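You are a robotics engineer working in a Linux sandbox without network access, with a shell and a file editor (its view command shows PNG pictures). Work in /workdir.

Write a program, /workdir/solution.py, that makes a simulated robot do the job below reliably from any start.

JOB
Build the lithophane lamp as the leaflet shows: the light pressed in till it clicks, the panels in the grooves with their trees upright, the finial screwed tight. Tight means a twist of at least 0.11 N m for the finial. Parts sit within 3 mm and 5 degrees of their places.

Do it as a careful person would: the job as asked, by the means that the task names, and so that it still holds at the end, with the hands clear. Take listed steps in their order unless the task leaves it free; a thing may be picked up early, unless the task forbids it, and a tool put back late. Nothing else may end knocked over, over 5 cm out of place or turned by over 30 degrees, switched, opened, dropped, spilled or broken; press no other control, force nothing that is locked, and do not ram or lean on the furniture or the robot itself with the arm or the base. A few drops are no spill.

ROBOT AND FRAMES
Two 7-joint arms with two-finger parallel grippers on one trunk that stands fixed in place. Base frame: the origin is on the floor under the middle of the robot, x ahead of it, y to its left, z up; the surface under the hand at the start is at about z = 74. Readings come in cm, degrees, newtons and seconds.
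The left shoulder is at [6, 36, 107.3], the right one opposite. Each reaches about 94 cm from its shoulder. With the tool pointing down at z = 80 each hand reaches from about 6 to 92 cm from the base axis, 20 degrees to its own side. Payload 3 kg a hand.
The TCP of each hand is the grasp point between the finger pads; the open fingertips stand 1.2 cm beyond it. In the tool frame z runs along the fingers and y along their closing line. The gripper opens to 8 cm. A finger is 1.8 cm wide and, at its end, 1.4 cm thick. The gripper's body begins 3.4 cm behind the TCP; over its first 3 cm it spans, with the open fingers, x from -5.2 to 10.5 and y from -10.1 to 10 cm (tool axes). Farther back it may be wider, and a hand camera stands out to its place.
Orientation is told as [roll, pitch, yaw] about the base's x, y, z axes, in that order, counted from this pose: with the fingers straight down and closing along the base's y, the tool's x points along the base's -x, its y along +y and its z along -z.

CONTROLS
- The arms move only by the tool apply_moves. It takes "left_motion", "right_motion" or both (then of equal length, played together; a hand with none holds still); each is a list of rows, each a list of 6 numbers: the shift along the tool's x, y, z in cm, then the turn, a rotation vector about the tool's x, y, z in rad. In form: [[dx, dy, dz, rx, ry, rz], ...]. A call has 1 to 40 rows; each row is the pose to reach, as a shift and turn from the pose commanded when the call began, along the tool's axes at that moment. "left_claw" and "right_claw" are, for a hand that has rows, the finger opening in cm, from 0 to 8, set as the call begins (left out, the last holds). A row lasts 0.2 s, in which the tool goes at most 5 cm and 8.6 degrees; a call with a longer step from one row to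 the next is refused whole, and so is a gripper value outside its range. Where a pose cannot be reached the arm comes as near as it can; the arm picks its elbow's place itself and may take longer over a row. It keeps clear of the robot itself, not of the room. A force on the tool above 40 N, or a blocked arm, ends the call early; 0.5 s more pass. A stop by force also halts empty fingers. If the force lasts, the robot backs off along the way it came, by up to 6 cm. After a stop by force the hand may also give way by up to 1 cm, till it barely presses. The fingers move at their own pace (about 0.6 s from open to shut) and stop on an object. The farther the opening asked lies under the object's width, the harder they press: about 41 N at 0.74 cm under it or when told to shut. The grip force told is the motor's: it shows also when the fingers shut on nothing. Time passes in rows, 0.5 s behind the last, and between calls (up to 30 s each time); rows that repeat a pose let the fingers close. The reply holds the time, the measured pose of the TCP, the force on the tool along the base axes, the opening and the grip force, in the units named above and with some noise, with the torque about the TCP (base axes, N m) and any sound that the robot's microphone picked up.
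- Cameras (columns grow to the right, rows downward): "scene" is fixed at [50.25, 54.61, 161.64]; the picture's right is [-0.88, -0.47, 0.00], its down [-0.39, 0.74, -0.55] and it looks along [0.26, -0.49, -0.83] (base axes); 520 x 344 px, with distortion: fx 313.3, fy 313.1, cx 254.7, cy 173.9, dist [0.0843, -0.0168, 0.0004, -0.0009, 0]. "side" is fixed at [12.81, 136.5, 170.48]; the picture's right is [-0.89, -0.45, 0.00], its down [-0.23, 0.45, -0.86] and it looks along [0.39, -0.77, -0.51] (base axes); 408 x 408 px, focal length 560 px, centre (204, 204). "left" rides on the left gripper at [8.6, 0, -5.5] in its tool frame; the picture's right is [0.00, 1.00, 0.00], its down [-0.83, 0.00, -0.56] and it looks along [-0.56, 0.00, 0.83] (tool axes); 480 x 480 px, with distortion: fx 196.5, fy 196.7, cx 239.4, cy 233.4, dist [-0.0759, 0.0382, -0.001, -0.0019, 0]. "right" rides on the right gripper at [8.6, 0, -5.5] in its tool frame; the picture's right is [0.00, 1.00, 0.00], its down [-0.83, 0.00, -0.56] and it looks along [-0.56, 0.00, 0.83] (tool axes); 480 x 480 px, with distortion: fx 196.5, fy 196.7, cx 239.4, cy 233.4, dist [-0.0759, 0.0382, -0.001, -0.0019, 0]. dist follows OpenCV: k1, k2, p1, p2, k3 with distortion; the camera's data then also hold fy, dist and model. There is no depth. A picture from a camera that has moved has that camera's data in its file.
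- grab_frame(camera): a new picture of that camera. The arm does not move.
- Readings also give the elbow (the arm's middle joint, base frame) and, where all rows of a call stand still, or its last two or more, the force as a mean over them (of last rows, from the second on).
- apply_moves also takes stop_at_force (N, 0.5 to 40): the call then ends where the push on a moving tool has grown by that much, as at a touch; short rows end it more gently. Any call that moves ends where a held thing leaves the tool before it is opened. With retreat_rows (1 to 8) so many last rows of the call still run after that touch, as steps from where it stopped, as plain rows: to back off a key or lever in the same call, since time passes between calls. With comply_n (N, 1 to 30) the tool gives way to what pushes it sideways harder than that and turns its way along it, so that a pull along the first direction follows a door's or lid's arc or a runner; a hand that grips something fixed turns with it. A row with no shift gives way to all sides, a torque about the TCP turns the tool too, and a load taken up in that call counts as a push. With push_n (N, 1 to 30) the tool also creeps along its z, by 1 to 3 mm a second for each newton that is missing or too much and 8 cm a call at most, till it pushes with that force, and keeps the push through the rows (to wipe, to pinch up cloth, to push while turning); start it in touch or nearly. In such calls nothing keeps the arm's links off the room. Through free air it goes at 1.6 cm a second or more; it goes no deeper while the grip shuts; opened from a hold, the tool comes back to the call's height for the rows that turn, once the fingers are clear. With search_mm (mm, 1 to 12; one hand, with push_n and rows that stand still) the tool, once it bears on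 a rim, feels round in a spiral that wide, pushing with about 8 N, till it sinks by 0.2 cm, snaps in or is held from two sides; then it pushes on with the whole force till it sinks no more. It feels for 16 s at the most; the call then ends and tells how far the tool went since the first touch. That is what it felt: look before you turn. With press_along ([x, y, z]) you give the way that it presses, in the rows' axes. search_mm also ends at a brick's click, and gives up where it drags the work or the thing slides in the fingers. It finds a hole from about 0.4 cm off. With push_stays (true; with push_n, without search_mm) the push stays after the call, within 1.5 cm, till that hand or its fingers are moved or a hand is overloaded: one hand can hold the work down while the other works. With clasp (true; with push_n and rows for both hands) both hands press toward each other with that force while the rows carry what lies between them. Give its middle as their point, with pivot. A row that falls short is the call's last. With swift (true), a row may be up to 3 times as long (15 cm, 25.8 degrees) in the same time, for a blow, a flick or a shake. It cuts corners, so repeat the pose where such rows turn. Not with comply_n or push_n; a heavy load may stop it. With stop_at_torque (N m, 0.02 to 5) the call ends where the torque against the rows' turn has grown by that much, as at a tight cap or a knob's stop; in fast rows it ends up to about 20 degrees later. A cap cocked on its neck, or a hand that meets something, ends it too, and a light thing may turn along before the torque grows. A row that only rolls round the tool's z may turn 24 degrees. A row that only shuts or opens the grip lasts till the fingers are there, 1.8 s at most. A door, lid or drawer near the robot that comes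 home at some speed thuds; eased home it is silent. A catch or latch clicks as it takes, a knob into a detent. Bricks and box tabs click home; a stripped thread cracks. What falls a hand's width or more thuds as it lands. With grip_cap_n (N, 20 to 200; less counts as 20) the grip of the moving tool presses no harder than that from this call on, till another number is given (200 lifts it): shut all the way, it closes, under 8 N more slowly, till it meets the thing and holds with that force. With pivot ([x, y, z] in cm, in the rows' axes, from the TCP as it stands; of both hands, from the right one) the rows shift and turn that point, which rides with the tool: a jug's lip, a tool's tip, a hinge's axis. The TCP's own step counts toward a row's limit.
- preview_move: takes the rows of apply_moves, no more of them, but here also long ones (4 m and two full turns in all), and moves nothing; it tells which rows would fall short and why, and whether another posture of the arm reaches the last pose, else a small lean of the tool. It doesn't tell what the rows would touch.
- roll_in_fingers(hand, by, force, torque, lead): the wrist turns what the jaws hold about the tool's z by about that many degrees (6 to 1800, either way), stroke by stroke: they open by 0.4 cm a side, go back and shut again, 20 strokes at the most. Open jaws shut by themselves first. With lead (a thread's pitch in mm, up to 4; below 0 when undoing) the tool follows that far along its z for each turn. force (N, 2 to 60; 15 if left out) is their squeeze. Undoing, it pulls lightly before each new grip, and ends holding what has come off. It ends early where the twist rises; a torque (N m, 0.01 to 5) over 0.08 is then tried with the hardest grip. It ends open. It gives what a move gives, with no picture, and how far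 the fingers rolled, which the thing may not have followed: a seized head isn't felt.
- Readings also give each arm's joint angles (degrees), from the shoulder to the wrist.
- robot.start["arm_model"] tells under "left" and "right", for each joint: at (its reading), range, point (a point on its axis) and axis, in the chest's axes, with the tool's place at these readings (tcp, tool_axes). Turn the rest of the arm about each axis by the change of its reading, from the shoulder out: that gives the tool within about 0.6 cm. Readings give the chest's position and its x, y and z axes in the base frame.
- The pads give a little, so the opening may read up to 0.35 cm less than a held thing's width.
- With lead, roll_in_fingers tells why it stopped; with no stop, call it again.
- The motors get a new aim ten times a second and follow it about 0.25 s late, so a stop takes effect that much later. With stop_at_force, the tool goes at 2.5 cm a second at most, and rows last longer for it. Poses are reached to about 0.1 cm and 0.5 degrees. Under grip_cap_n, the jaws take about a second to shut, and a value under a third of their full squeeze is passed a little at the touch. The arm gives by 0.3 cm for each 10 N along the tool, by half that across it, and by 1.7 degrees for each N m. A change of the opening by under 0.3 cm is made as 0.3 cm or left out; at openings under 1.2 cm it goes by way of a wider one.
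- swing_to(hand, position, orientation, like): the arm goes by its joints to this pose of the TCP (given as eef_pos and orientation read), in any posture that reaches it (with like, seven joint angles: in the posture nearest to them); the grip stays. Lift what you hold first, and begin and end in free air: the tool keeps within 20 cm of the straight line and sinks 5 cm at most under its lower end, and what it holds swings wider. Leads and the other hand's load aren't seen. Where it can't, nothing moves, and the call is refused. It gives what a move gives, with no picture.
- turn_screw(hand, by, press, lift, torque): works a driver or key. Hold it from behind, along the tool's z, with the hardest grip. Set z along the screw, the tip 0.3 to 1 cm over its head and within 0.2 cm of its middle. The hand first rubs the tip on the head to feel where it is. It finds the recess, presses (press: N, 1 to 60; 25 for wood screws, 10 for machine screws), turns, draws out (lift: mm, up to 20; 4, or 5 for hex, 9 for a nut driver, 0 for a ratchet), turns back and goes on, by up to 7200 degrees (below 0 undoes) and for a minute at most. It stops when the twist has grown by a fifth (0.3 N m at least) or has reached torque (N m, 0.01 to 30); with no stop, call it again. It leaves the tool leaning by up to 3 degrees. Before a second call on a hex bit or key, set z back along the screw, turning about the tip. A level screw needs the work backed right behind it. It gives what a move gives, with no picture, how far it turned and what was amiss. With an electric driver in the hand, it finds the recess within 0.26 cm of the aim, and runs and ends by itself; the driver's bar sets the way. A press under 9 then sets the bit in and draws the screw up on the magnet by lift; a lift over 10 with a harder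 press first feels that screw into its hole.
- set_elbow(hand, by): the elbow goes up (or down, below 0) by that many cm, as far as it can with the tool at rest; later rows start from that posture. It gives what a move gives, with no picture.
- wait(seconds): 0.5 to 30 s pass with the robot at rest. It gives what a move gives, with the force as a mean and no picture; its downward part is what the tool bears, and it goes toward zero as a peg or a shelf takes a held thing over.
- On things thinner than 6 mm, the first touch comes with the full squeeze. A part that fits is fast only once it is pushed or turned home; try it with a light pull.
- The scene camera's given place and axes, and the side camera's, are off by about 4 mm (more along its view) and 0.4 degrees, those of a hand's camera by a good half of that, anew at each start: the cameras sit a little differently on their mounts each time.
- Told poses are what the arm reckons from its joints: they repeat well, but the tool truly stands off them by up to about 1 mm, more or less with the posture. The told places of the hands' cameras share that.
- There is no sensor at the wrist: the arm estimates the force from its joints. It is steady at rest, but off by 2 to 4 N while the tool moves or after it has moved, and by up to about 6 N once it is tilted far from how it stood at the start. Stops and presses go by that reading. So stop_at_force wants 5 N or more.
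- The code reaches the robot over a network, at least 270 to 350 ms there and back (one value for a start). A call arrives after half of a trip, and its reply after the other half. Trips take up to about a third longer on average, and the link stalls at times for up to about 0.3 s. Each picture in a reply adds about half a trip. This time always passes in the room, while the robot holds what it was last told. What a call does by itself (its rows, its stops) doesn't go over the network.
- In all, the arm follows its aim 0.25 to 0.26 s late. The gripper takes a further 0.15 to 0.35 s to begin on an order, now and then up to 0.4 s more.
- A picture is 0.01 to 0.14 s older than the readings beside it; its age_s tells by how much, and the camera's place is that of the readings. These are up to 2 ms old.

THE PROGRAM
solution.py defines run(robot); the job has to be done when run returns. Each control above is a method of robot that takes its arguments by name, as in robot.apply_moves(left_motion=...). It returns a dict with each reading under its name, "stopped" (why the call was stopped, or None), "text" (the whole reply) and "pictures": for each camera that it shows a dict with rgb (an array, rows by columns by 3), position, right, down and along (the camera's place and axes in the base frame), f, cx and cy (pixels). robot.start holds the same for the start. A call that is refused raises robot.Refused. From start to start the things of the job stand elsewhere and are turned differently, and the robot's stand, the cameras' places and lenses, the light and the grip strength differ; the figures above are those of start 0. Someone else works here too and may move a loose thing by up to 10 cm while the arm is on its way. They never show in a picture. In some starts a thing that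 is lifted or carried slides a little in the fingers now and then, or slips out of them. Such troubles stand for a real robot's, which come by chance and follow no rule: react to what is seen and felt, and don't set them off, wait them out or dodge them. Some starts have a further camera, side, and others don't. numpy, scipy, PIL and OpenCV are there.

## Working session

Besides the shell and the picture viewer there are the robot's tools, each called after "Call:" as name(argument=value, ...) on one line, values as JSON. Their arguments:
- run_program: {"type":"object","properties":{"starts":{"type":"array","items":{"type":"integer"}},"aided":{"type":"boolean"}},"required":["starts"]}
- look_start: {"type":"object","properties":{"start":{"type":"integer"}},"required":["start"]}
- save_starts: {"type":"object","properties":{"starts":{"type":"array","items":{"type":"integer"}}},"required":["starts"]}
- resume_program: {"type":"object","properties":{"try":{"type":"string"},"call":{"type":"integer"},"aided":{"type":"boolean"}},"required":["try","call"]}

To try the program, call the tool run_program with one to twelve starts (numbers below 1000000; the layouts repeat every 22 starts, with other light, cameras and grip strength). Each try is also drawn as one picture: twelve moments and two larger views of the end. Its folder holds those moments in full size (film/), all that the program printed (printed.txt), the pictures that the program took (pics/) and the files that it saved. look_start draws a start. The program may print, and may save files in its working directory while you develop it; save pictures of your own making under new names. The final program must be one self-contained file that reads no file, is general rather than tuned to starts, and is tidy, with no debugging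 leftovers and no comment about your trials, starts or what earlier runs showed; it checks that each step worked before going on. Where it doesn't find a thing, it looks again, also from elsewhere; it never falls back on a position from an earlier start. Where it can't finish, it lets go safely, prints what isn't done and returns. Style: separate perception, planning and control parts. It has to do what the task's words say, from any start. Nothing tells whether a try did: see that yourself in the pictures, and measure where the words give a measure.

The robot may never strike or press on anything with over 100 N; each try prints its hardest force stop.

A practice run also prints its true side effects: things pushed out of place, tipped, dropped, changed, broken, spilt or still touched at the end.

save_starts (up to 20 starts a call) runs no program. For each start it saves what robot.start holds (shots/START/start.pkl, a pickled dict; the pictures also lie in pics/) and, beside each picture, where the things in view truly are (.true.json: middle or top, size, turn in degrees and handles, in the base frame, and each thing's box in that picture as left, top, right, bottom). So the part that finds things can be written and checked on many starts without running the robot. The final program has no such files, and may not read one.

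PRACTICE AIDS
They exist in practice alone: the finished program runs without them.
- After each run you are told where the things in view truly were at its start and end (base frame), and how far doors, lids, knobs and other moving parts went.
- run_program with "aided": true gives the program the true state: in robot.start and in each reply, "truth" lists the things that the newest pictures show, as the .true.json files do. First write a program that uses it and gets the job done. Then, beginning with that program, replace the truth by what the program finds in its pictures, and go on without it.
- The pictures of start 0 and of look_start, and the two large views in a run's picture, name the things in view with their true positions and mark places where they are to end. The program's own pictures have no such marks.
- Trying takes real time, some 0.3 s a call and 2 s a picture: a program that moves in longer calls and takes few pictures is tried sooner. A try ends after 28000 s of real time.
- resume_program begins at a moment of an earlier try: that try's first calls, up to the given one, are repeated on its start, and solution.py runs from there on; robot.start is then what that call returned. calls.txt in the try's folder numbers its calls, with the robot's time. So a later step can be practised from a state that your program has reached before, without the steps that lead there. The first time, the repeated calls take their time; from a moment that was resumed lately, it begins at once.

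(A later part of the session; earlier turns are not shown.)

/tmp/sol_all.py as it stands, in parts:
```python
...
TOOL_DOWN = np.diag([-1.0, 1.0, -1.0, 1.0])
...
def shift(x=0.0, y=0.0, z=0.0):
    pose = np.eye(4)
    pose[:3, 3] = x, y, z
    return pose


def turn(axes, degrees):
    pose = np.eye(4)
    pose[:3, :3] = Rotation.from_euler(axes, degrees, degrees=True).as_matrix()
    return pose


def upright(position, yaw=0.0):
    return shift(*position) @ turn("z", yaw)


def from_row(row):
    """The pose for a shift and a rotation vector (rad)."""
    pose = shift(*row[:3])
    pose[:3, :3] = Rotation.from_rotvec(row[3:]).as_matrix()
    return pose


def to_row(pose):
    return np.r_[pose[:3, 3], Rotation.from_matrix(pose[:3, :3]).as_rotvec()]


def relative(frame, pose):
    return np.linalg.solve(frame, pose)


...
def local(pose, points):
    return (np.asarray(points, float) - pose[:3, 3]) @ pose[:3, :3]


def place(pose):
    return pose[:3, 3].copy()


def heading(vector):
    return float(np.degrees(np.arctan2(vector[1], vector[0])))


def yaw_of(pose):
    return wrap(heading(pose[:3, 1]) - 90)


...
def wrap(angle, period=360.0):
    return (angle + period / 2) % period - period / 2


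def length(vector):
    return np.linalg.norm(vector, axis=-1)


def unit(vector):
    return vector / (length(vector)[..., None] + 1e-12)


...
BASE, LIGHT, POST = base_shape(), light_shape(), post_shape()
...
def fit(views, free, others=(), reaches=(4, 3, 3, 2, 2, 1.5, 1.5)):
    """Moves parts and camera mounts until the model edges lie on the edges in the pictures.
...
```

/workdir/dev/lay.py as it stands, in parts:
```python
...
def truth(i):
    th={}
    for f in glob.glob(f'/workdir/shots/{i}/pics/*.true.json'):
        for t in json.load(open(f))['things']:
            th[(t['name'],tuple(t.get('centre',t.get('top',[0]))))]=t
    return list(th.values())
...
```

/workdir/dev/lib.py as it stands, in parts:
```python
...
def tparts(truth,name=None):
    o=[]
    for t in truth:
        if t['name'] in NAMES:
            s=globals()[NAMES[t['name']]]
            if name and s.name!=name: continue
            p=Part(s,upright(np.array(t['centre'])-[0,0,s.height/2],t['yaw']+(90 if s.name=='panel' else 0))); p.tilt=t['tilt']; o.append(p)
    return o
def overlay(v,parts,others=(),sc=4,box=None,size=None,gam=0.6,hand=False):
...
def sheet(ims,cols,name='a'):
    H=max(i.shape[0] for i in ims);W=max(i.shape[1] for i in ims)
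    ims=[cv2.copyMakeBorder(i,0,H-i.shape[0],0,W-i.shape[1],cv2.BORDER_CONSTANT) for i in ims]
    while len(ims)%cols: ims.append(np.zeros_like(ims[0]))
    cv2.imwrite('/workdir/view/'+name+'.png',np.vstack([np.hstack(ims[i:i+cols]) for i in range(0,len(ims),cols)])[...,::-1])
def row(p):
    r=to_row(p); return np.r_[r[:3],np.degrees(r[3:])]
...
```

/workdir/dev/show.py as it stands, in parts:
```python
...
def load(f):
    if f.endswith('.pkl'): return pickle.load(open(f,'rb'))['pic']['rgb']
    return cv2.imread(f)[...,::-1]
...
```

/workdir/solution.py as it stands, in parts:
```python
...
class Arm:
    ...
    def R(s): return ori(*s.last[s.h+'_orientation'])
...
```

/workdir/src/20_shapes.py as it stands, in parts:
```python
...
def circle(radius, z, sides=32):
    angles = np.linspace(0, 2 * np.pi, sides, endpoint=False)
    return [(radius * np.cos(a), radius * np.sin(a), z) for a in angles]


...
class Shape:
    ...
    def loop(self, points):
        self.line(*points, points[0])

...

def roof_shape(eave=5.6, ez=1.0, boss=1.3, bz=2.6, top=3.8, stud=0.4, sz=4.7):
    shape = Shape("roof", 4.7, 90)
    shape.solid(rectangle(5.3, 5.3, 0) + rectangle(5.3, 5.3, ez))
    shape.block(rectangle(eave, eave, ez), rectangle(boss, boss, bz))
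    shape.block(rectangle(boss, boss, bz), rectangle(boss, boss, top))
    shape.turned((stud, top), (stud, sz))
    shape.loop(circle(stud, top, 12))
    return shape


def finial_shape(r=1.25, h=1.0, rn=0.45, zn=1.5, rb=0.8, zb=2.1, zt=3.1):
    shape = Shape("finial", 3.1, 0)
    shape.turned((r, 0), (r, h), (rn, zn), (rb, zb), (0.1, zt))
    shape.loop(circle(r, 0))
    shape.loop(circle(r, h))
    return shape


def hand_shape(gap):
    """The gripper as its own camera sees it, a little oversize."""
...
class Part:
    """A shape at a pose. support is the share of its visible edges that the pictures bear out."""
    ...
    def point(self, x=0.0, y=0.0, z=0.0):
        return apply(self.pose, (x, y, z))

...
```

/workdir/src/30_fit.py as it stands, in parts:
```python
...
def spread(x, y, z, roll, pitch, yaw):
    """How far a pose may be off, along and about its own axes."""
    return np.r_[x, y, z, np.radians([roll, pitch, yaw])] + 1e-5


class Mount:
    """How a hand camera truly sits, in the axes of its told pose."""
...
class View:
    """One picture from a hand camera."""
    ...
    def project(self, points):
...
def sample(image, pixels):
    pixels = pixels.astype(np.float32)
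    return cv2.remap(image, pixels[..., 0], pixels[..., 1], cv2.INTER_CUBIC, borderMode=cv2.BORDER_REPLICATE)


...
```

View /workdir/view/a.png

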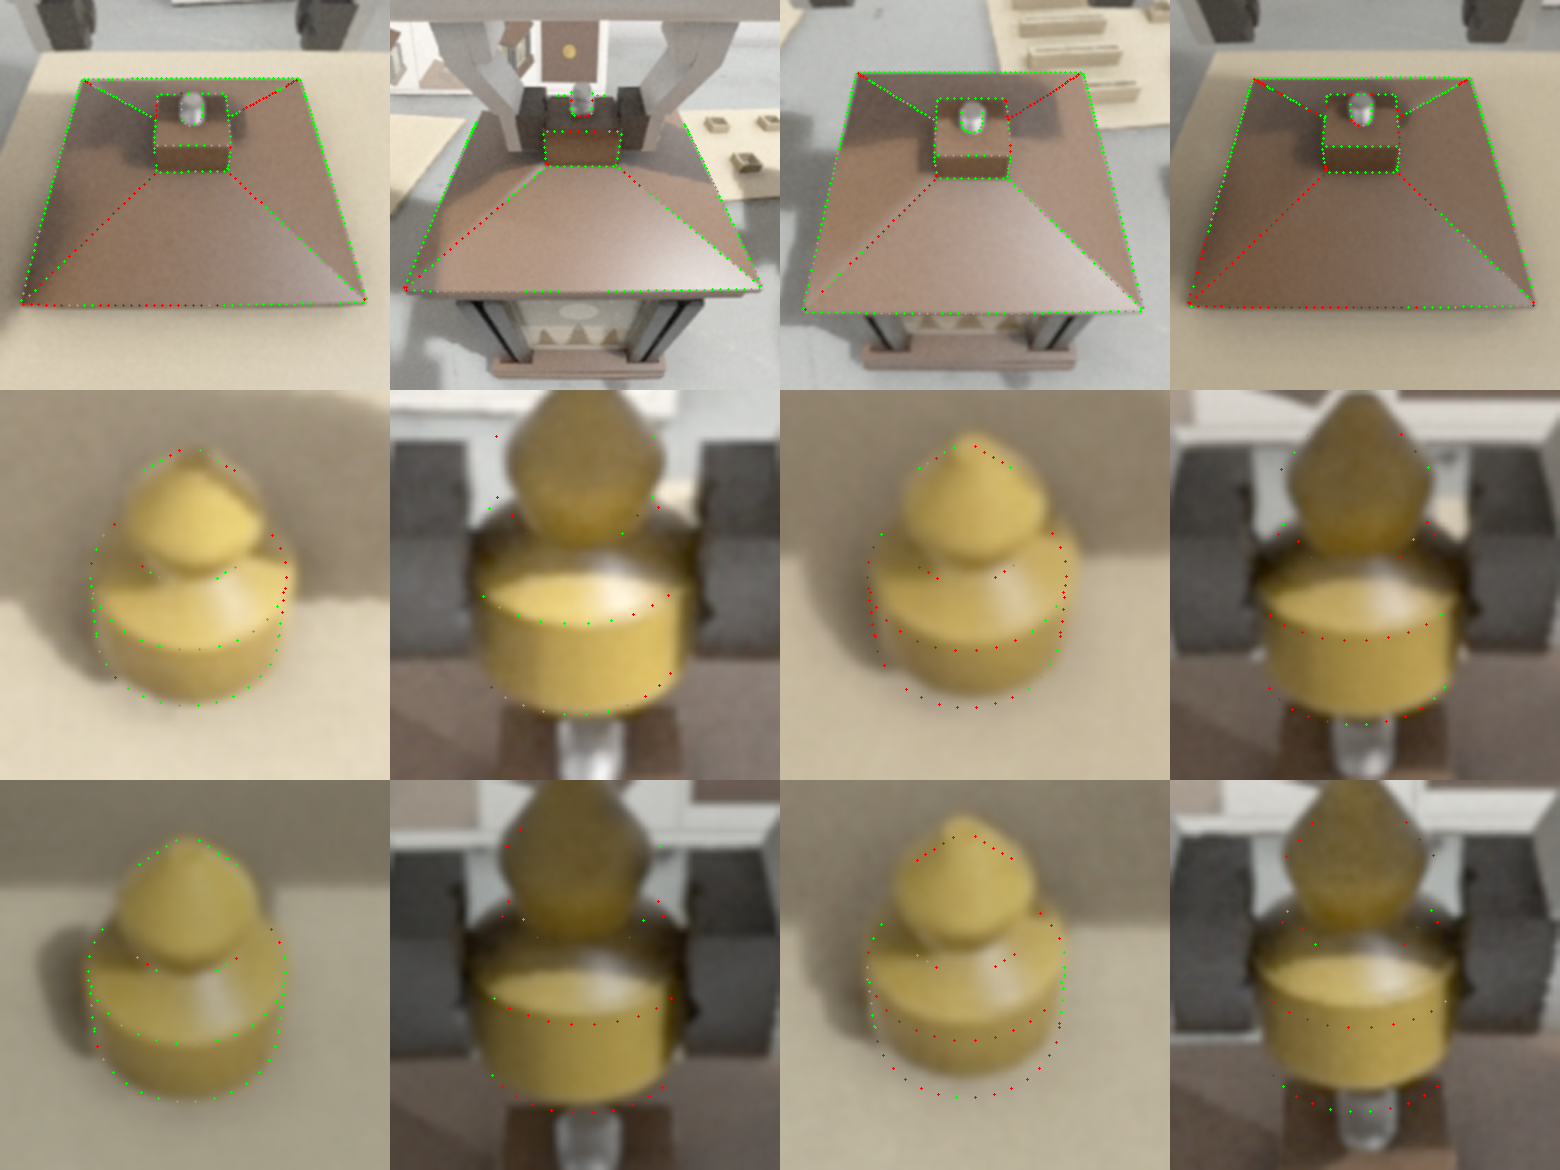

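```bash
cd /workdir && for i in 2 3 4; do head -8 runs/013_start$i/printed.txt | cut -c1-230; echo; done; python - <<'EOF'
import pickle,numpy as np,sys
sys.path.insert(0,'dev'); from lay import truth
A=[]
for i in range(22):
    s=pickle.load(open(f'shots/{i}/start.pkl','rb')); T=truth(i)
    g=lambda n:[t for t in T if t['name']==n][0]
    A.append(np.r_[s['left_eef_pos'],s['left_orientation'],s['right_eef_pos'],s['right_orientation'],s['chest position'],g('lamp base')['foot_top_z'][0],g('puck light')['centre'][:2],g('finial')['centre'][:2],g('lamp roof')['centre'][:2]])
np.set_printoptions(precision=1,suppress=True,linewidth=200); print(np.min(A,0)); print(np.max(A,0))
EOF
```

```text
puck light held since 9.7 now 14.2 slide [-0.03  0.06 -0.02] tilt 0 gap 4.42
   T lamp base [59.2, 3.0, 75.2] -118.0 0 [74.0, 76.4]
   T puck light [59.2, 3.0, 76.3] -90.0 0 [75.3, 77.3]
grooved post held since 69.4 now 77.2 slide [-0.07 -0.05  0.02] tilt 0 gap 1.79
   right 82.6 [64.7  4.7 83.9] [64.59  4.74 84.25] stopped in row 10 (right hand): the force on the tool changed by as much as was asked; the commanded pose now  None False
grooved post held since 95.5 now 102.6 slide [-0.06 -0.07 -0.03] tilt 0 gap 1.79
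   right 107.8 [60.8 -2.5 83.9] [60.86 -2.39 84.2 ] stopped in row 10 (right hand): the force on the tool changed by as much as was asked; the commanded pose now  None False
grooved post held since 121.3 now 129.9 slide [ 0.01  0.03 -0.06] tilt 0 gap 1.79

puck light held since 9.9 now 14.1 slide [0.01 0.02 0.03] tilt 0 gap 4.42
   left 19.0 [79.1  9.2 77.7] [79.13  9.11 77.84] stopped in row 10 (left hand): the force on the tool changed by as much as was asked; the commanded pose now l None False
   left 35.1 [79.1  9.2 77.2] [79.11  9.2  78.66] stopped in row 39 (left hand): the force on the tool changed by as much as was asked; the commanded pose now l snap False
   left 40.6 [79.1  9.2 77.8] [78.95  9.22 77.87] stopped in row 2 (left hand): the force on the tool passed its limit at 45 N (the readings are from after the  None False
   T lamp base [59.2, 3.0, 75.2] -91.0 0 [74.0, 76.4]
   T puck light [59.2, 3.0, 76.2] -90.0 0 [75.2, 77.2]
grooved post held since 69.0 now 76.9 slide [ 0.04 -0.03 -0.02] tilt 0 gap 1.8
   right 82.4 [63.4  6.9 83.9] [63.4   6.89 84.2 ] stopped in row 10 (right hand): the force on the tool changed by as much as was asked; the commanded pose now  None False

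puck light held since 9.3 now 13.6 slide [-0.02 -0.08  0.02] tilt 0 gap 4.39
   left 18.5 [79.3 10.6 77.7] [79.29 10.62 77.79] stopped in row 10 (left hand): the force on the tool changed by as much as was asked; the commanded pose now l None False
   left 34.5 [79.3 10.6 77.2] [79.31 10.62 78.58] stopped in row 40 (left hand): the force on the tool changed by as much as was asked; the commanded pose now l snap False
   left 39.7 [79.3 10.6 77.8] [79.18 10.53 77.79] stopped in row 2 (left hand): the force on the tool passed its limit at 40 N (the readings are from after the  None False
   T lamp base [59.2, 3.1, 75.2] -90.0 0 [74.0, 76.4]
   T puck light [59.2, 3.1, 76.2] -95.0 0 [75.2, 77.2]
grooved post held since 69.2 now 77.3 slide [-0.05 -0.04  0.06] tilt 0 gap 1.8
   right 82.4 [63.2  7.1 83.9] [63.21  7.01 84.15] stopped in row 10 (right hand): the force on the tool changed by as much as was asked; the commanded pose now  None False

[ 44.1  20.1  98.3   0.   -0.1  -0.1  38.6 -62.6  98.9  -0.1  -0.1  -0.1  -0.   -0.  107.3  74.   83.6  25.9  74.6  25.8  75.8  41.2]
[ 62.4  34.8 108.9   0.1   0.2   0.1  65.6 -12.4 108.9   0.1   0.1   0.1   0.    0.  107.3  74.   87.8  28.9  78.8  29.9  83.4  44.3]
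```

```bash
cd /workdir && cat > src/50_plan.py <<'EOF'
# --------------------------------------------------------------------------------------
# Planning
# --------------------------------------------------------------------------------------

SHOULDER = {"left": np.array([6.0, 36.0, 107.3]), "right": np.array([6.0, -36.0, 107.3])}
OUTWARD = {"left": 1, "right": -1}
ARM_LENGTH = 70.5
ROW_TURN = 8.0


def tool_pose(position, yaw=0.0, tilt=0.0):
    """Fingers down and the camera on the robot's side; tilt swings the fingers outward."""
    return upright(position, yaw) @ turn("y", -tilt) @ TOOL_DOWN


def raised(pose, by):
    return shift(z=by) @ pose


def at_height(pose, z):
    return raised(pose, z - pose[2, 3])


def bearing(side, position):
    return heading(position - SHOULDER[side])


def wrist_roll(side, pose):
    """How far the last joint stands from the middle of its range."""
    return wrap(yaw_of(pose) - bearing(side, place(pose)) + 45 * OUTWARD[side])


def reachable(side, pose):
    x, y, z = local(pose, SHOULDER[side])
    return np.hypot(np.hypot(x, y) - 8.8, z + 20.7) < ARM_LENGTH and abs(wrist_roll(side, pose)) < 155


def straight_path(side, start, goal, step):
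    """Poses from start to goal, one for each row, turning the way that the wrist allows."""
    yaws = [wrist_roll(side, pose) + bearing(side, place(pose)) for pose in (start, goal)]
    swing, travel = yaws[1] - yaws[0], place(goal) - place(start)
    rest = to_row(relative(turn("z", swing) @ start, goal)) * (0, 0, 0, 1, 1, 1)
    count = int(max(length(travel) / step, (abs(swing) + np.degrees(length(rest))) / ROW_TURN)) + 1
    origin = shift(*-place(start)) @ start
    return [upright(place(start) + travel * share, swing * share) @ origin @ from_row(rest * share)
            for share in np.arange(1, count + 1) / count]


EOF
cat > src/60_control.py <<'EOF'
# --------------------------------------------------------------------------------------
# Control
# --------------------------------------------------------------------------------------

class Trouble(Exception):
    """A step did not go as planned."""


class Slipped(Trouble):
    """The held part has left the fingers."""


class Link:
    """The robot and its latest readings."""

    def __init__(self, robot):
        self.robot, self.readings, self.sounds = robot, robot.start, ""

    def call(self, control, **arguments):
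        self.readings = getattr(self.robot, control)(**arguments)
        self.sounds += str(self.readings.get("heard") or "")
        return self.readings


class Arm:
    """One arm with its gripper and camera. aim is the pose that it was last told to hold."""

    def __init__(self, link, side):
        self.link, self.side, self.mount = link, side, Mount()
        self.aim = self.pose

    def reading(self, name):
        return np.array(self.link.readings[f"{self.side}_{name}"])

    @property
    def pose(self):
        return shift(*self.reading("eef_pos")) @ turn("xyz", self.reading("orientation")) @ TOOL_DOWN

    @property
    def gap(self):
        return float(self.reading("finger_gap"))

    def look(self):
        picture = self.link.robot.grab_frame(camera=self.side)["pictures"][self.side]
        return View(picture, self.mount, Part(hand_shape(self.gap), self.pose))

    def _play(self, poses, claw=None, **options):
        """Sends one call; tells whether it ran to its end rather than to a touch."""
        options[f"{self.side}_motion"] = [to_row(relative(self.aim, pose)).round(5).tolist() for pose in poses]
        if claw is not None:
            options[f"{self.side}_claw"] = claw
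        stopped = self.link.call("apply_moves", **options)["stopped"]
        error = to_row(relative(poses[-1], self.pose))
        if stopped or length(error[:3]) > 0.3 or length(error[3:]) > 0.02:
            self.aim = self.pose
        elif not np.allclose(self.aim, poses[-1]):
            self.aim = poses[-1] @ from_row(error / 3)
        if stopped and "left the tool" in stopped:
            raise Slipped("the part slipped out of the fingers")
        if stopped and "stop_at_force" not in options:
            raise Trouble(f"the {self.side} hand met something")
        return not stopped

    def move(self, *goals, step=3.5, **options):
        poses = [self.aim]
        for goal in goals:
            poses += straight_path(self.side, poses[-1], goal, step) + [goal]
        return all(self._play(poses[k:k + 21], **options) for k in range(1, len(poses), 21))

    def set_fingers(self, opening):
        self._play([self.aim] * 5, claw=opening)


EOF
cat > dev/rec.py <<'EOF'

# ---- development wrapper: records every call ----
import pickle as _pk, traceback as _tb
_run = run
class _Rec:
    def __init__(s, r): s.r=r; s.start=r.start; s.Refused=r.Refused; s.log=[('start',{},{k:v for k,v in r.start.items() if k not in('pictures',)})]
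    def __getattr__(s, n):
        def f(**k):
            try: o=getattr(s.r,n)(**k)
            except s.Refused as e: s.log.append((n,k,str(e))); print('REFUSED',n,str(e)[:200]); raise
            s.log.append((n,k,o)); return o
        return f
def run(robot):
    global REC
    REC=_Rec(robot)
    try: _run(REC)
    except Exception: print(_tb.format_exc()[-700:])
    finally: _pk.dump(REC.log,open('log.pkl','wb'))
EOF
cat > dev/collect1.py <<'EOF'
def run(robot):
    link=Link(robot); L,R=Arm(link,'left'),Arm(link,'right')
    T={t['name']:np.array(t['centre']) for t in robot.start['truth']}
    R.move(tool_pose((66,-20,100))); L.move(tool_pose((66,26,100))); R.look(); L.look()
    b=T['lamp base']; b[2]=0; c=b+3*unit((SHOULDER['left']-b)*[1,1,0]); az=bearing('left',b)
    for y,z in((0,94),(80,83.5),(0,83.5),(-85,83.5),(-170,83.5),(-170,96),(-80,96)):
        L.move(tool_pose(c+[0,0,z],az+y)); L.look()
    f=T['finial']; f[2]=0
    L.move(tool_pose(f+[-4,0,90],0,20)); L.look()
    for d,z,y,t in ((-1,82,0,0),(-1,80,0,25),(-4,79,0,42)):
        L.move(tool_pose(f+[d,0,z+(2 if t>40 else 0)],y,t)); L.look()
    f=T['lamp roof']; f[2]=0
    L.move(tool_pose(f+[-6,-6,88],0,20)); L.look()
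    for d,z,y,t in ((-1,84,0,0),(-1,83,0,25),(-5,82,0,42)):
        L.move(tool_pose(f+[d,0,z],y,t)); L.look()
    L.move(tool_pose((60,30,95)))
    R.move(tool_pose((72,-8,92),0,10)); R.look(); R.move(tool_pose((72,-22,92),0,10)); R.look()
EOF
cat src/[1-6]*.py dev/collect1.py dev/rec.py > solution.py
```

```text
(no output)
```

Call:
run_program(starts=[11,12,13], aided=true)

```text
start 11: the program ran to its end; ended at 56 s after 39 calls; force stops 0; side effects: none; picture: runs/014_start11/film.png
truly, at the start (base frame, cm): lamp base middle [80.9, 10.7, 75.2], turned -111.0 degrees; grooved post middle [75.5, -17.0, 79.6], turned -87.0 degrees; picture panel middle [72.6, -6.6, 78.6], turned -87.0 degrees; grooved post middle [83.9, -16.6, 79.6], turned -87.0 degrees; picture panel middle [77.0, -6.4, 78.6], turned -87.0 degrees; grooved post middle [75.9, -25.0, 79.6], turned -87.0 degrees; picture panel middle [81.4, -6.2, 78.6], turned -87.0 degrees; grooved post middle [84.3, -24.5, 79.6], turned -87.0 degrees; picture panel middle [85.7, -5.9, 78.6], turned -87.0 degrees; lamp roof middle [79.5, 43.0, 76.9], turned -90.0 degrees; puck light middle [84.0, 28.0, 75.6], turned -90.0 degrees; finial middle [75.0, 28.0, 76.1], turned -90.0 degrees; lamp panel board middle [79.6, -14.8, 75.2], turned -87.0 degrees; lamp roof board middle [79.5, 37.0, 74.3], turned -90.0 degrees; orange t-shirt middle [81.1, -47.2, 77.6], its own corners (two of the hem, then the upper outer ends) [[81.5, -55.1, 74.5], [80.7, -47.9, 74.5], [90.9, -42.3, 74.5], [73.4, -52.7, 74.5]], the middle of its top edge [83.3, -38.8, 74.9], 21% lying open; laundry bin middle [82.0, -47.5, 78.2], turned 0.0 degrees
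truly, at the end (base frame, cm): lamp base middle [80.9, 10.7, 75.2], turned -111.0 degrees; grooved post middle [75.5, -17.0, 79.6], turned -87.0 degrees; picture panel middle [72.6, -6.6, 78.6], turned -87.0 degrees; grooved post middle [83.9, -16.6, 79.6], turned -87.0 degrees; picture panel middle [77.0, -6.4, 78.6], turned -87.0 degrees; grooved post middle [75.9, -25.0, 79.6], turned -87.0 degrees; picture panel middle [81.4, -6.2, 78.6], turned -87.0 degrees; grooved post middle [84.3, -24.5, 79.6], turned -87.0 degrees; picture panel middle [85.7, -5.9, 78.6], turned -87.0 degrees; lamp roof middle [79.5, 43.0, 76.9], turned -90.0 degrees; puck light middle [84.0, 28.0, 75.6], turned -90.0 degrees; finial middle [75.0, 28.0, 76.1], turned -90.0 degrees; lamp panel board middle [79.6, -14.8, 75.2], turned -87.0 degrees; lamp roof board middle [79.5, 37.0, 74.3], turned -90.0 degrees; orange t-shirt middle [81.1, -47.2, 77.6], its own corners (two of the hem, then the upper outer ends) [[81.5, -55.1, 74.5], [80.7, -47.9, 74.5], [90.9, -42.3, 74.5], [73.4, -52.7, 74.5]], the middle of its top edge [83.3, -38.8, 74.9], 21% lying open; laundry bin middle [82.0, -47.5, 78.2], turned 0.0 degrees

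start 12: the program ran to its end; ended at 55 s after 39 calls; force stops 0; side effects: none; picture: runs/014_start12/film.png
truly, at the start (base frame, cm): lamp base middle [79.2, 11.3, 75.2], turned -90.0 degrees; grooved post middle [75.4, -18.1, 79.6], turned -95.0 degrees; picture panel middle [73.9, -7.5, 78.6], turned -95.0 degrees; grooved post middle [83.7, -18.8, 79.6], turned -95.0 degrees; picture panel middle [78.2, -7.8, 78.6], turned -95.0 degrees; grooved post middle [74.7, -26.1, 79.6], turned -95.0 degrees; picture panel middle [82.6, -8.2, 78.6], turned -95.0 degrees; grooved post middle [83.1, -26.8, 79.6], turned -95.0 degrees; picture panel middle [87.0, -8.6, 78.6], turned -95.0 degrees; lamp roof middle [78.1, 43.1, 76.9], turned -82.0 degrees; puck light middle [84.6, 28.9, 75.6], turned -82.0 degrees; finial middle [75.7, 27.6, 76.1], turned -82.0 degrees; lamp panel board middle [79.7, -16.5, 75.2], turned -95.0 degrees; lamp roof board middle [78.9, 37.2, 74.3], turned -82.0 degrees; orange t-shirt middle [81.1, -47.2, 77.6], its own corners (two of the hem, then the upper outer ends) [[81.6, -55.1, 74.5], [80.7, -47.9, 74.5], [90.9, -42.2, 74.5], [73.4, -52.6, 74.5]], the middle of its top edge [83.4, -38.8, 74.9], 21% lying open; laundry bin middle [82.0, -47.5, 78.2], turned 0.0 degrees
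truly, at the end (base frame, cm): lamp base middle [79.2, 11.3, 75.2], turned -90.0 degrees; grooved post middle [75.4, -18.1, 79.6], turned -95.0 degrees; picture panel middle [73.9, -7.5, 78.6], turned -95.0 degrees; grooved post middle [83.7, -18.8, 79.6], turned -95.0 degrees; picture panel middle [78.2, -7.8, 78.6], turned -95.0 degrees; grooved post middle [74.7, -26.1, 79.6], turned -95.0 degrees; picture panel middle [82.6, -8.2, 78.6], turned -95.0 degrees; grooved post middle [83.1, -26.8, 79.6], turned -95.0 degrees; picture panel middle [87.0, -8.6, 78.6], turned -95.0 degrees; lamp roof middle [78.1, 43.1, 76.9], turned -82.0 degrees; puck light middle [84.6, 28.9, 75.6], turned -82.0 degrees; finial middle [75.7, 27.6, 76.1], turned -82.0 degrees; lamp panel board middle [79.7, -16.5, 75.2], turned -95.0 degrees; lamp roof board middle [78.9, 37.2, 74.3], turned -82.0 degrees; orange t-shirt middle [81.1, -47.2, 77.6], its own corners (two of the hem, then the upper outer ends) [[81.6, -55.1, 74.5], [80.7, -47.9, 74.5], [90.9, -42.2, 74.5], [73.4, -52.6, 74.5]], the middle of its top edge [83.4, -38.8, 74.9], 21% lying open; laundry bin middle [82.0, -47.5, 78.2], turned 0.0 degrees

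start 13: the program ran to its end; ended at 55 s after 39 calls; force stops 0; side effects: none; picture: runs/014_start13/film.png
truly, at the start (base frame, cm): lamp base middle [78.1, 12.1, 75.2], turned -99.0 degrees; grooved post middle [76.1, -18.5, 79.6], turned -95.0 degrees; picture panel middle [74.5, -7.9, 78.6], turned -95.0 degrees; grooved post middle [84.5, -19.2, 79.6], turned -95.0 degrees; picture panel middle [78.9, -8.2, 78.6], turned -95.0 degrees; grooved post middle [75.5, -26.5, 79.6], turned -95.0 degrees; picture panel middle [83.3, -8.6, 78.6], turned -95.0 degrees; grooved post middle [83.8, -27.2, 79.6], turned -95.0 degrees; picture panel middle [87.7, -8.9, 78.6], turned -95.0 degrees; lamp roof middle [80.4, 41.6, 76.9], turned -94.0 degrees; puck light middle [83.9, 26.3, 75.6], turned -94.0 degrees; finial middle [74.9, 26.9, 76.1], turned -94.0 degrees; lamp roof board middle [80.0, 35.6, 74.3], turned -94.0 degrees; lamp panel board middle [80.4, -16.9, 75.2], turned -95.0 degrees
truly, at the end (base frame, cm): lamp base middle [78.1, 12.1, 75.2], turned -99.0 degrees; grooved post middle [76.1, -18.5, 79.6], turned -95.0 degrees; picture panel middle [74.5, -7.9, 78.6], turned -95.0 degrees; grooved post middle [84.5, -19.2, 79.6], turned -95.0 degrees; picture panel middle [78.9, -8.2, 78.6], turned -95.0 degrees; grooved post middle [75.5, -26.5, 79.6], turned -95.0 degrees; picture panel middle [83.3, -8.6, 78.6], turned -95.0 degrees; grooved post middle [83.8, -27.2, 79.6], turned -95.0 degrees; picture panel middle [87.7, -8.9, 78.6], turned -95.0 degrees; lamp roof middle [80.4, 41.6, 76.9], turned -94.0 degrees; puck light middle [83.9, 26.3, 75.6], turned -94.0 degrees; finial middle [80.0, 29.4, 76.1], turned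 -93.0 degrees; lamp panel board middle [80.4, -16.9, 75.2], turned -95.0 degrees; lamp roof board middle [80.0, 35.6, 74.3], turned -94.0 degrees; orange t-shirt middle [81.1, -47.2, 77.6], its own corners (two of the hem, then the upper outer ends) [[81.6, -55.1, 74.5], [80.7, -47.9, 74.5], [90.9, -42.2, 74.5], [73.4, -52.6, 74.5]], the middle of its top edge [83.4, -38.8, 74.9], 21% lying open; laundry bin middle [82.0, -47.5, 78.2], turned 0.0 degrees
```

```bash
cd /workdir && cat >> dev/lib.py <<'EOF'
def loadlog(d,M=None):
    log=pickle.load(open(d+'/log.pkl','rb')); M=M or {'left':Mount(),'right':Mount()}; V=[]; r=None
    for i,(n,k,o) in enumerate(log):
        if not isinstance(o,dict): continue
        if 'left_eef_pos' in o: r=o
        if n=='grab_frame' and k['camera'] in M:
            h=k['camera']; T=shift(*r[h+'_eef_pos'])@turn('xyz',r[h+'_orientation'])@TOOL_DOWN
            v=View(o['pictures'][h],M[h],Part(hand_shape(r[h+'_finger_gap']),T)); v.truth=o.get('truth'); v.h=h; v.i=i; v.t=r['time_s']; v.gap=r[h+'_finger_gap']; V.append(v)
    return V,M,log
EOF
cat > /tmp/t4.py <<'EOF'
import sys; sys.path.insert(0,'/workdir/dev')
from lib import *
ims=[]
for i in (11,12,13):
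    V,M,log=loadlog(f'runs/014_start{i}')
    if i==13:
        last=None
        for n,k,o in log:
            f=[t['centre'] for t in o.get('truth',[]) if t['name']=='finial']
            if f and f!=last: print(n,o.get('time_s'),o.get('left_eef_pos'),f); last=f
    b=tparts(V[2].truth,'base')[0]; t=b.pose
    for S in ([1,2,3,4,5,6,7,8],[3,4,5,6],[1,2,3,5,7]):
        b.pose=t; M['left'].pose=np.eye(4)
        sd=fit([V[k] for k in S],{b:spread(1,1,.07,.05,.05,5),M['left']:spread(.2,.2,.35,.25,.25,.25)},reaches=(6,6,5,4,4,3,3,2,2,2,1.5,1.5,1.5,1.5))
        print(i,place(b.pose)-place(t),round(yaw_of(b.pose)-yaw_of(t),2),round(b.support,2),'mount',row(M['left'].pose),sd[-6:-3])
    b.pose=t; M['left'].pose=np.eye(4)
    fit(V[1:9],{b:spread(1,1,.07,.05,.05,5),M['left']:spread(.2,.2,.35,.25,.25,.25)},reaches=(6,6,5,4,4,3,3,2,2,2,1.5,1.5,1.5,1.5))
    o=[]
    for v in V[1:9]:
        q=Part(BASE,b.pose); fit([v],{q:spread(1,1,1,.05,.05,5)}); o.append(place(q.pose)-place(b.pose))
    print(np.array(o).T)
    if i==12:
        for k in (10,11,12,13,15,16):
            p=tparts(V[k].truth,'finial' if k<13 else 'roof')[0]
            # rectified elevation through the axis
            e=place(V[k].pose)-p.point(); u=unit(np.cross([0,0,1],e)); hw=2.5 if k<13 else 6.25; s=250/hw
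            a=(np.arange(500)+.5)/s-hw; z=(500-np.arange(500)-.5)/s-(0.5 if k<13 else 5)
            P=p.point()+a[None,:,None]*u+z[:,None,None]*[0,0,1]
            im=np.clip(sample(V[k].image,V[k].project(P)),0,255); im=(255*(im/255)**.7).astype(np.uint8)
            for aa in np.arange(-2,2.1,.5):
                for zz in np.arange(0,5.1,.5): cv2.circle(im,(int((aa+hw)*s),int(500-(zz+(0.5 if k<13 else 5))*s)),2 if zz%1==0 and aa%1==0 else 1,(0,0,255),-1)
            print(k,np.degrees(np.arcsin(unit(e)[2]))); ims.append(im)
sheet(ims,3)
EOF
python /tmp/t4.py
```

```text
11 [0.039 0.063 0.002] 0.23 0.44 mount [ 0.005 -0.003  0.181 -0.305  0.48  -0.112] [0.017 0.041 0.057]
11 [ 0.064 -0.039 -0.021] -0.2 0.42 mount [ 0.071  0.321 -0.01   0.781  0.175  0.101] [0.047 0.049 0.058]
11 [0.062 0.063 0.004] 0.24 0.5 mount [ 0.037  0.026  0.199 -0.287  0.431 -0.136] [0.019 0.043 0.058]
[[ 0.166 -0.109  0.068 -0.117  0.056 -0.015 -0.029  0.183]
 [-0.154  0.044 -0.099 -0.008  0.076  0.085  0.036  0.082]
 [-0.212  0.073  0.039  0.196  0.106  0.15   0.042 -0.113]]
12 [-0.035 -0.042 -0.022] 0.19 0.77 mount [ 0.162  0.073 -0.452 -0.287  0.121  0.081] [0.015 0.039 0.056]
12 [-0.027 -0.033 -0.023] 0.26 0.76 mount [ 0.204  0.094 -0.459 -0.198 -0.009 -0.062] [0.042 0.044 0.057]
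12 [-0.046 -0.063 -0.021] 0.1 0.77 mount [ 0.121  0.081 -0.445 -0.279  0.176  0.21 ] [0.017 0.04  0.057]
[[ 0.167  0.01  -0.028  0.018  0.018 -0.001 -0.027  0.023]
 [-0.14  -0.02  -0.012 -0.001 -0.013  0.026 -0.006 -0.024]
 [-0.179 -0.115  0.016 -0.018  0.006  0.004 -0.099 -0.081]]
10 53.7970511521387
11 31.41568819266214
12 19.235693580814694
13 42.918670953757356
15 41.474307531467915
16 21.108658065586905
start 0.0 [57.22, 30.05, 101.96] [[74.9, 26.9, 76.1]]
apply_moves 33.8 [73.81, 26.92, 81.89] [[80.0, 29.4, 76.1]]
13 [-0.029  0.113 -0.023] 0.32 0.6 mount [-0.091  0.195 -0.376 -0.425  0.191  0.195] [0.019 0.04  0.056]
13 [-0.016  0.111 -0.028] 0.43 0.62 mount [ 0.003  0.229 -0.385 -0.29  -0.119 -0.081] [0.044 0.045 0.057]
13 [-0.039  0.105 -0.025] 0.28 0.58 mount [-0.1    0.212 -0.372 -0.361  0.158  0.118] [0.02  0.042 0.057]
[[ 0.179  0.023 -0.021  0.035  0.022  0.008 -0.083 -0.029]
 [-0.138  0.033 -0.016 -0.02  -0.017  0.013  0.039  0.032]
 [-0.356 -0.136 -0.014 -0.049  0.012  0.016 -0.162 -0.086]]
```

View /workdir/view/a.png

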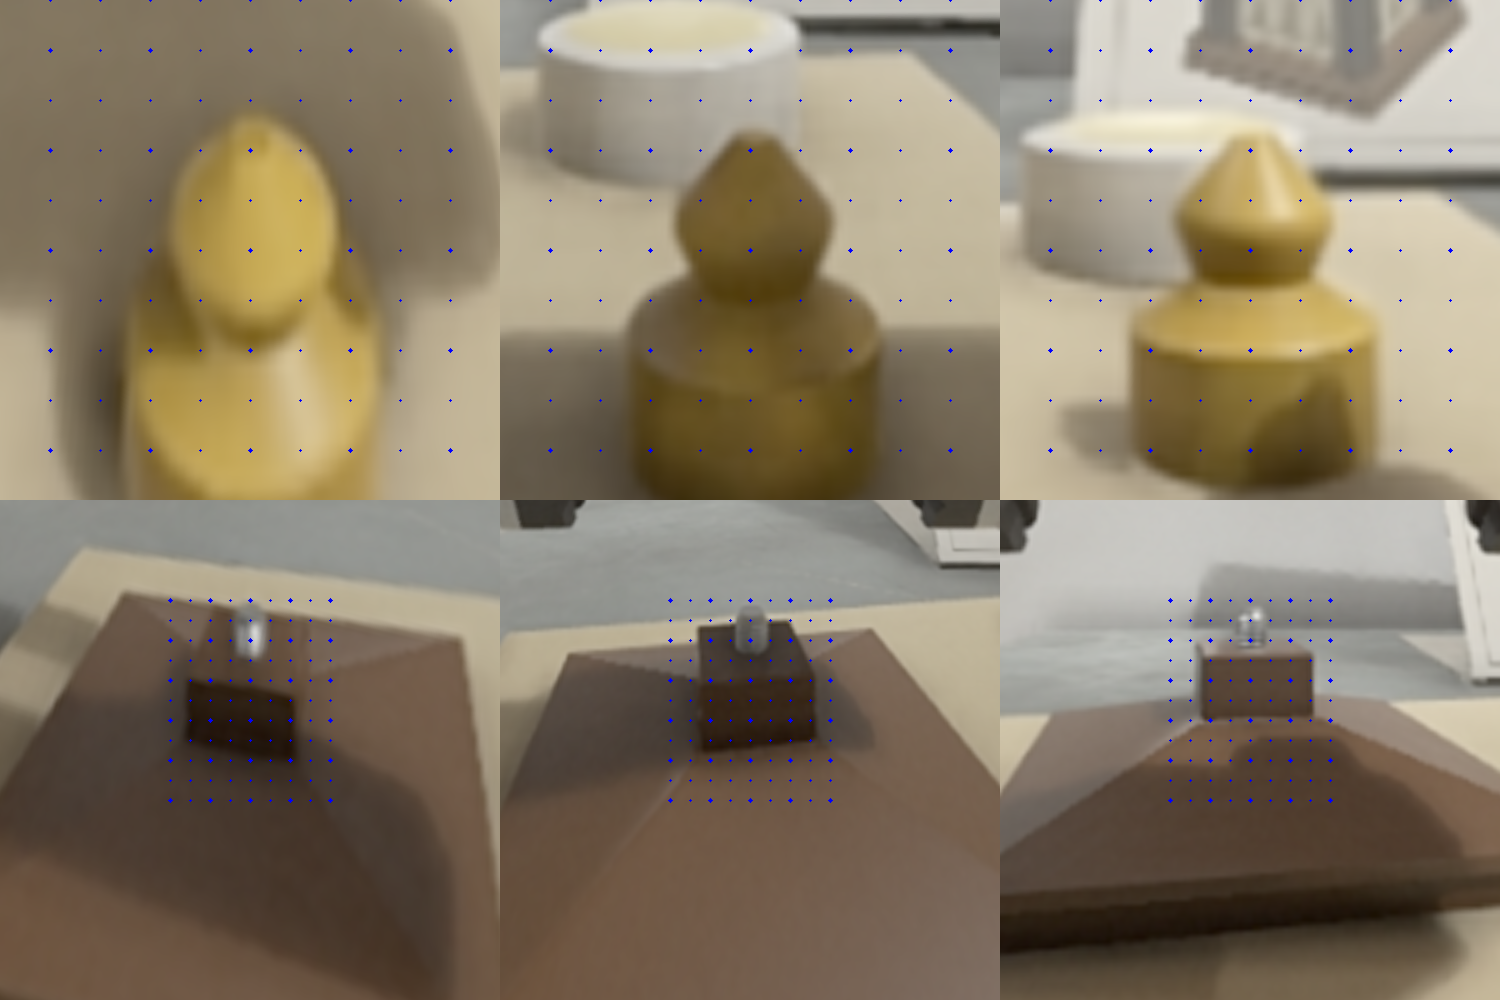

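```bash
cd /workdir && sed -i 's/r=1.25, h=1.0, rn=0.45, zn=1.5, rb=0.8, zb=2.1, zt=3.1/r=1.25, h=1.3, rn=0.58, zn=1.8, rb=0.8, zb=2.35, zt=3.1/; s/(0.1, zt))/(0.16, zt))/; s/eave=5.6, ez=1.0, boss=1.3, bz=2.6, top=3.8, stud=0.4/eave=5.6, ez=1.05, boss=1.3, bz=2.4, top=3.85, stud=0.38/' src/20_shapes.py && python - <<'EOF'
s=open('/workdir/src/20_shapes.py').read()
s=s.replace("""    shape.loop(circle(r, 0))
    shape.loop(circle(r, h))
""","""    for radius, z in ((r, 0), (r, h), (rb, zb)):
        shape.loop(circle(radius, z, 24))
""")
open('/workdir/src/20_shapes.py','w').write(s)
EOF
cat > /tmp/t4.py <<'EOF'
import sys; sys.path.insert(0,'/workdir/dev')
from lib import *
V,M,log=loadlog(f'runs/014_start11')
b=tparts(V[2].truth,'base')[0]
fit(V[1:9],{b:spread(1,1,.07,.05,.05,5),M['left']:spread(.2,.2,.35,.25,.25,.25)},reaches=(6,6,5,4,4,3,3,2,2,2,1.5,1.5,1.5,1.5))
print([log[v.i][2]['pictures'][v.h].get('age_s') for v in V])
sheet([overlay(v,[b],size=390) for v in V[1:9]],4)
EOF
python /tmp/t4.py
```

```text
[0.04, 0.027, 0.027, 0.028, 0.04, 0.044, 0.049, 0.027, 0.048, 0.027, 0.033, 0.037, 0.029, 0.053, 0.041, 0.043, 0.028, 0.055, 0.039]
```

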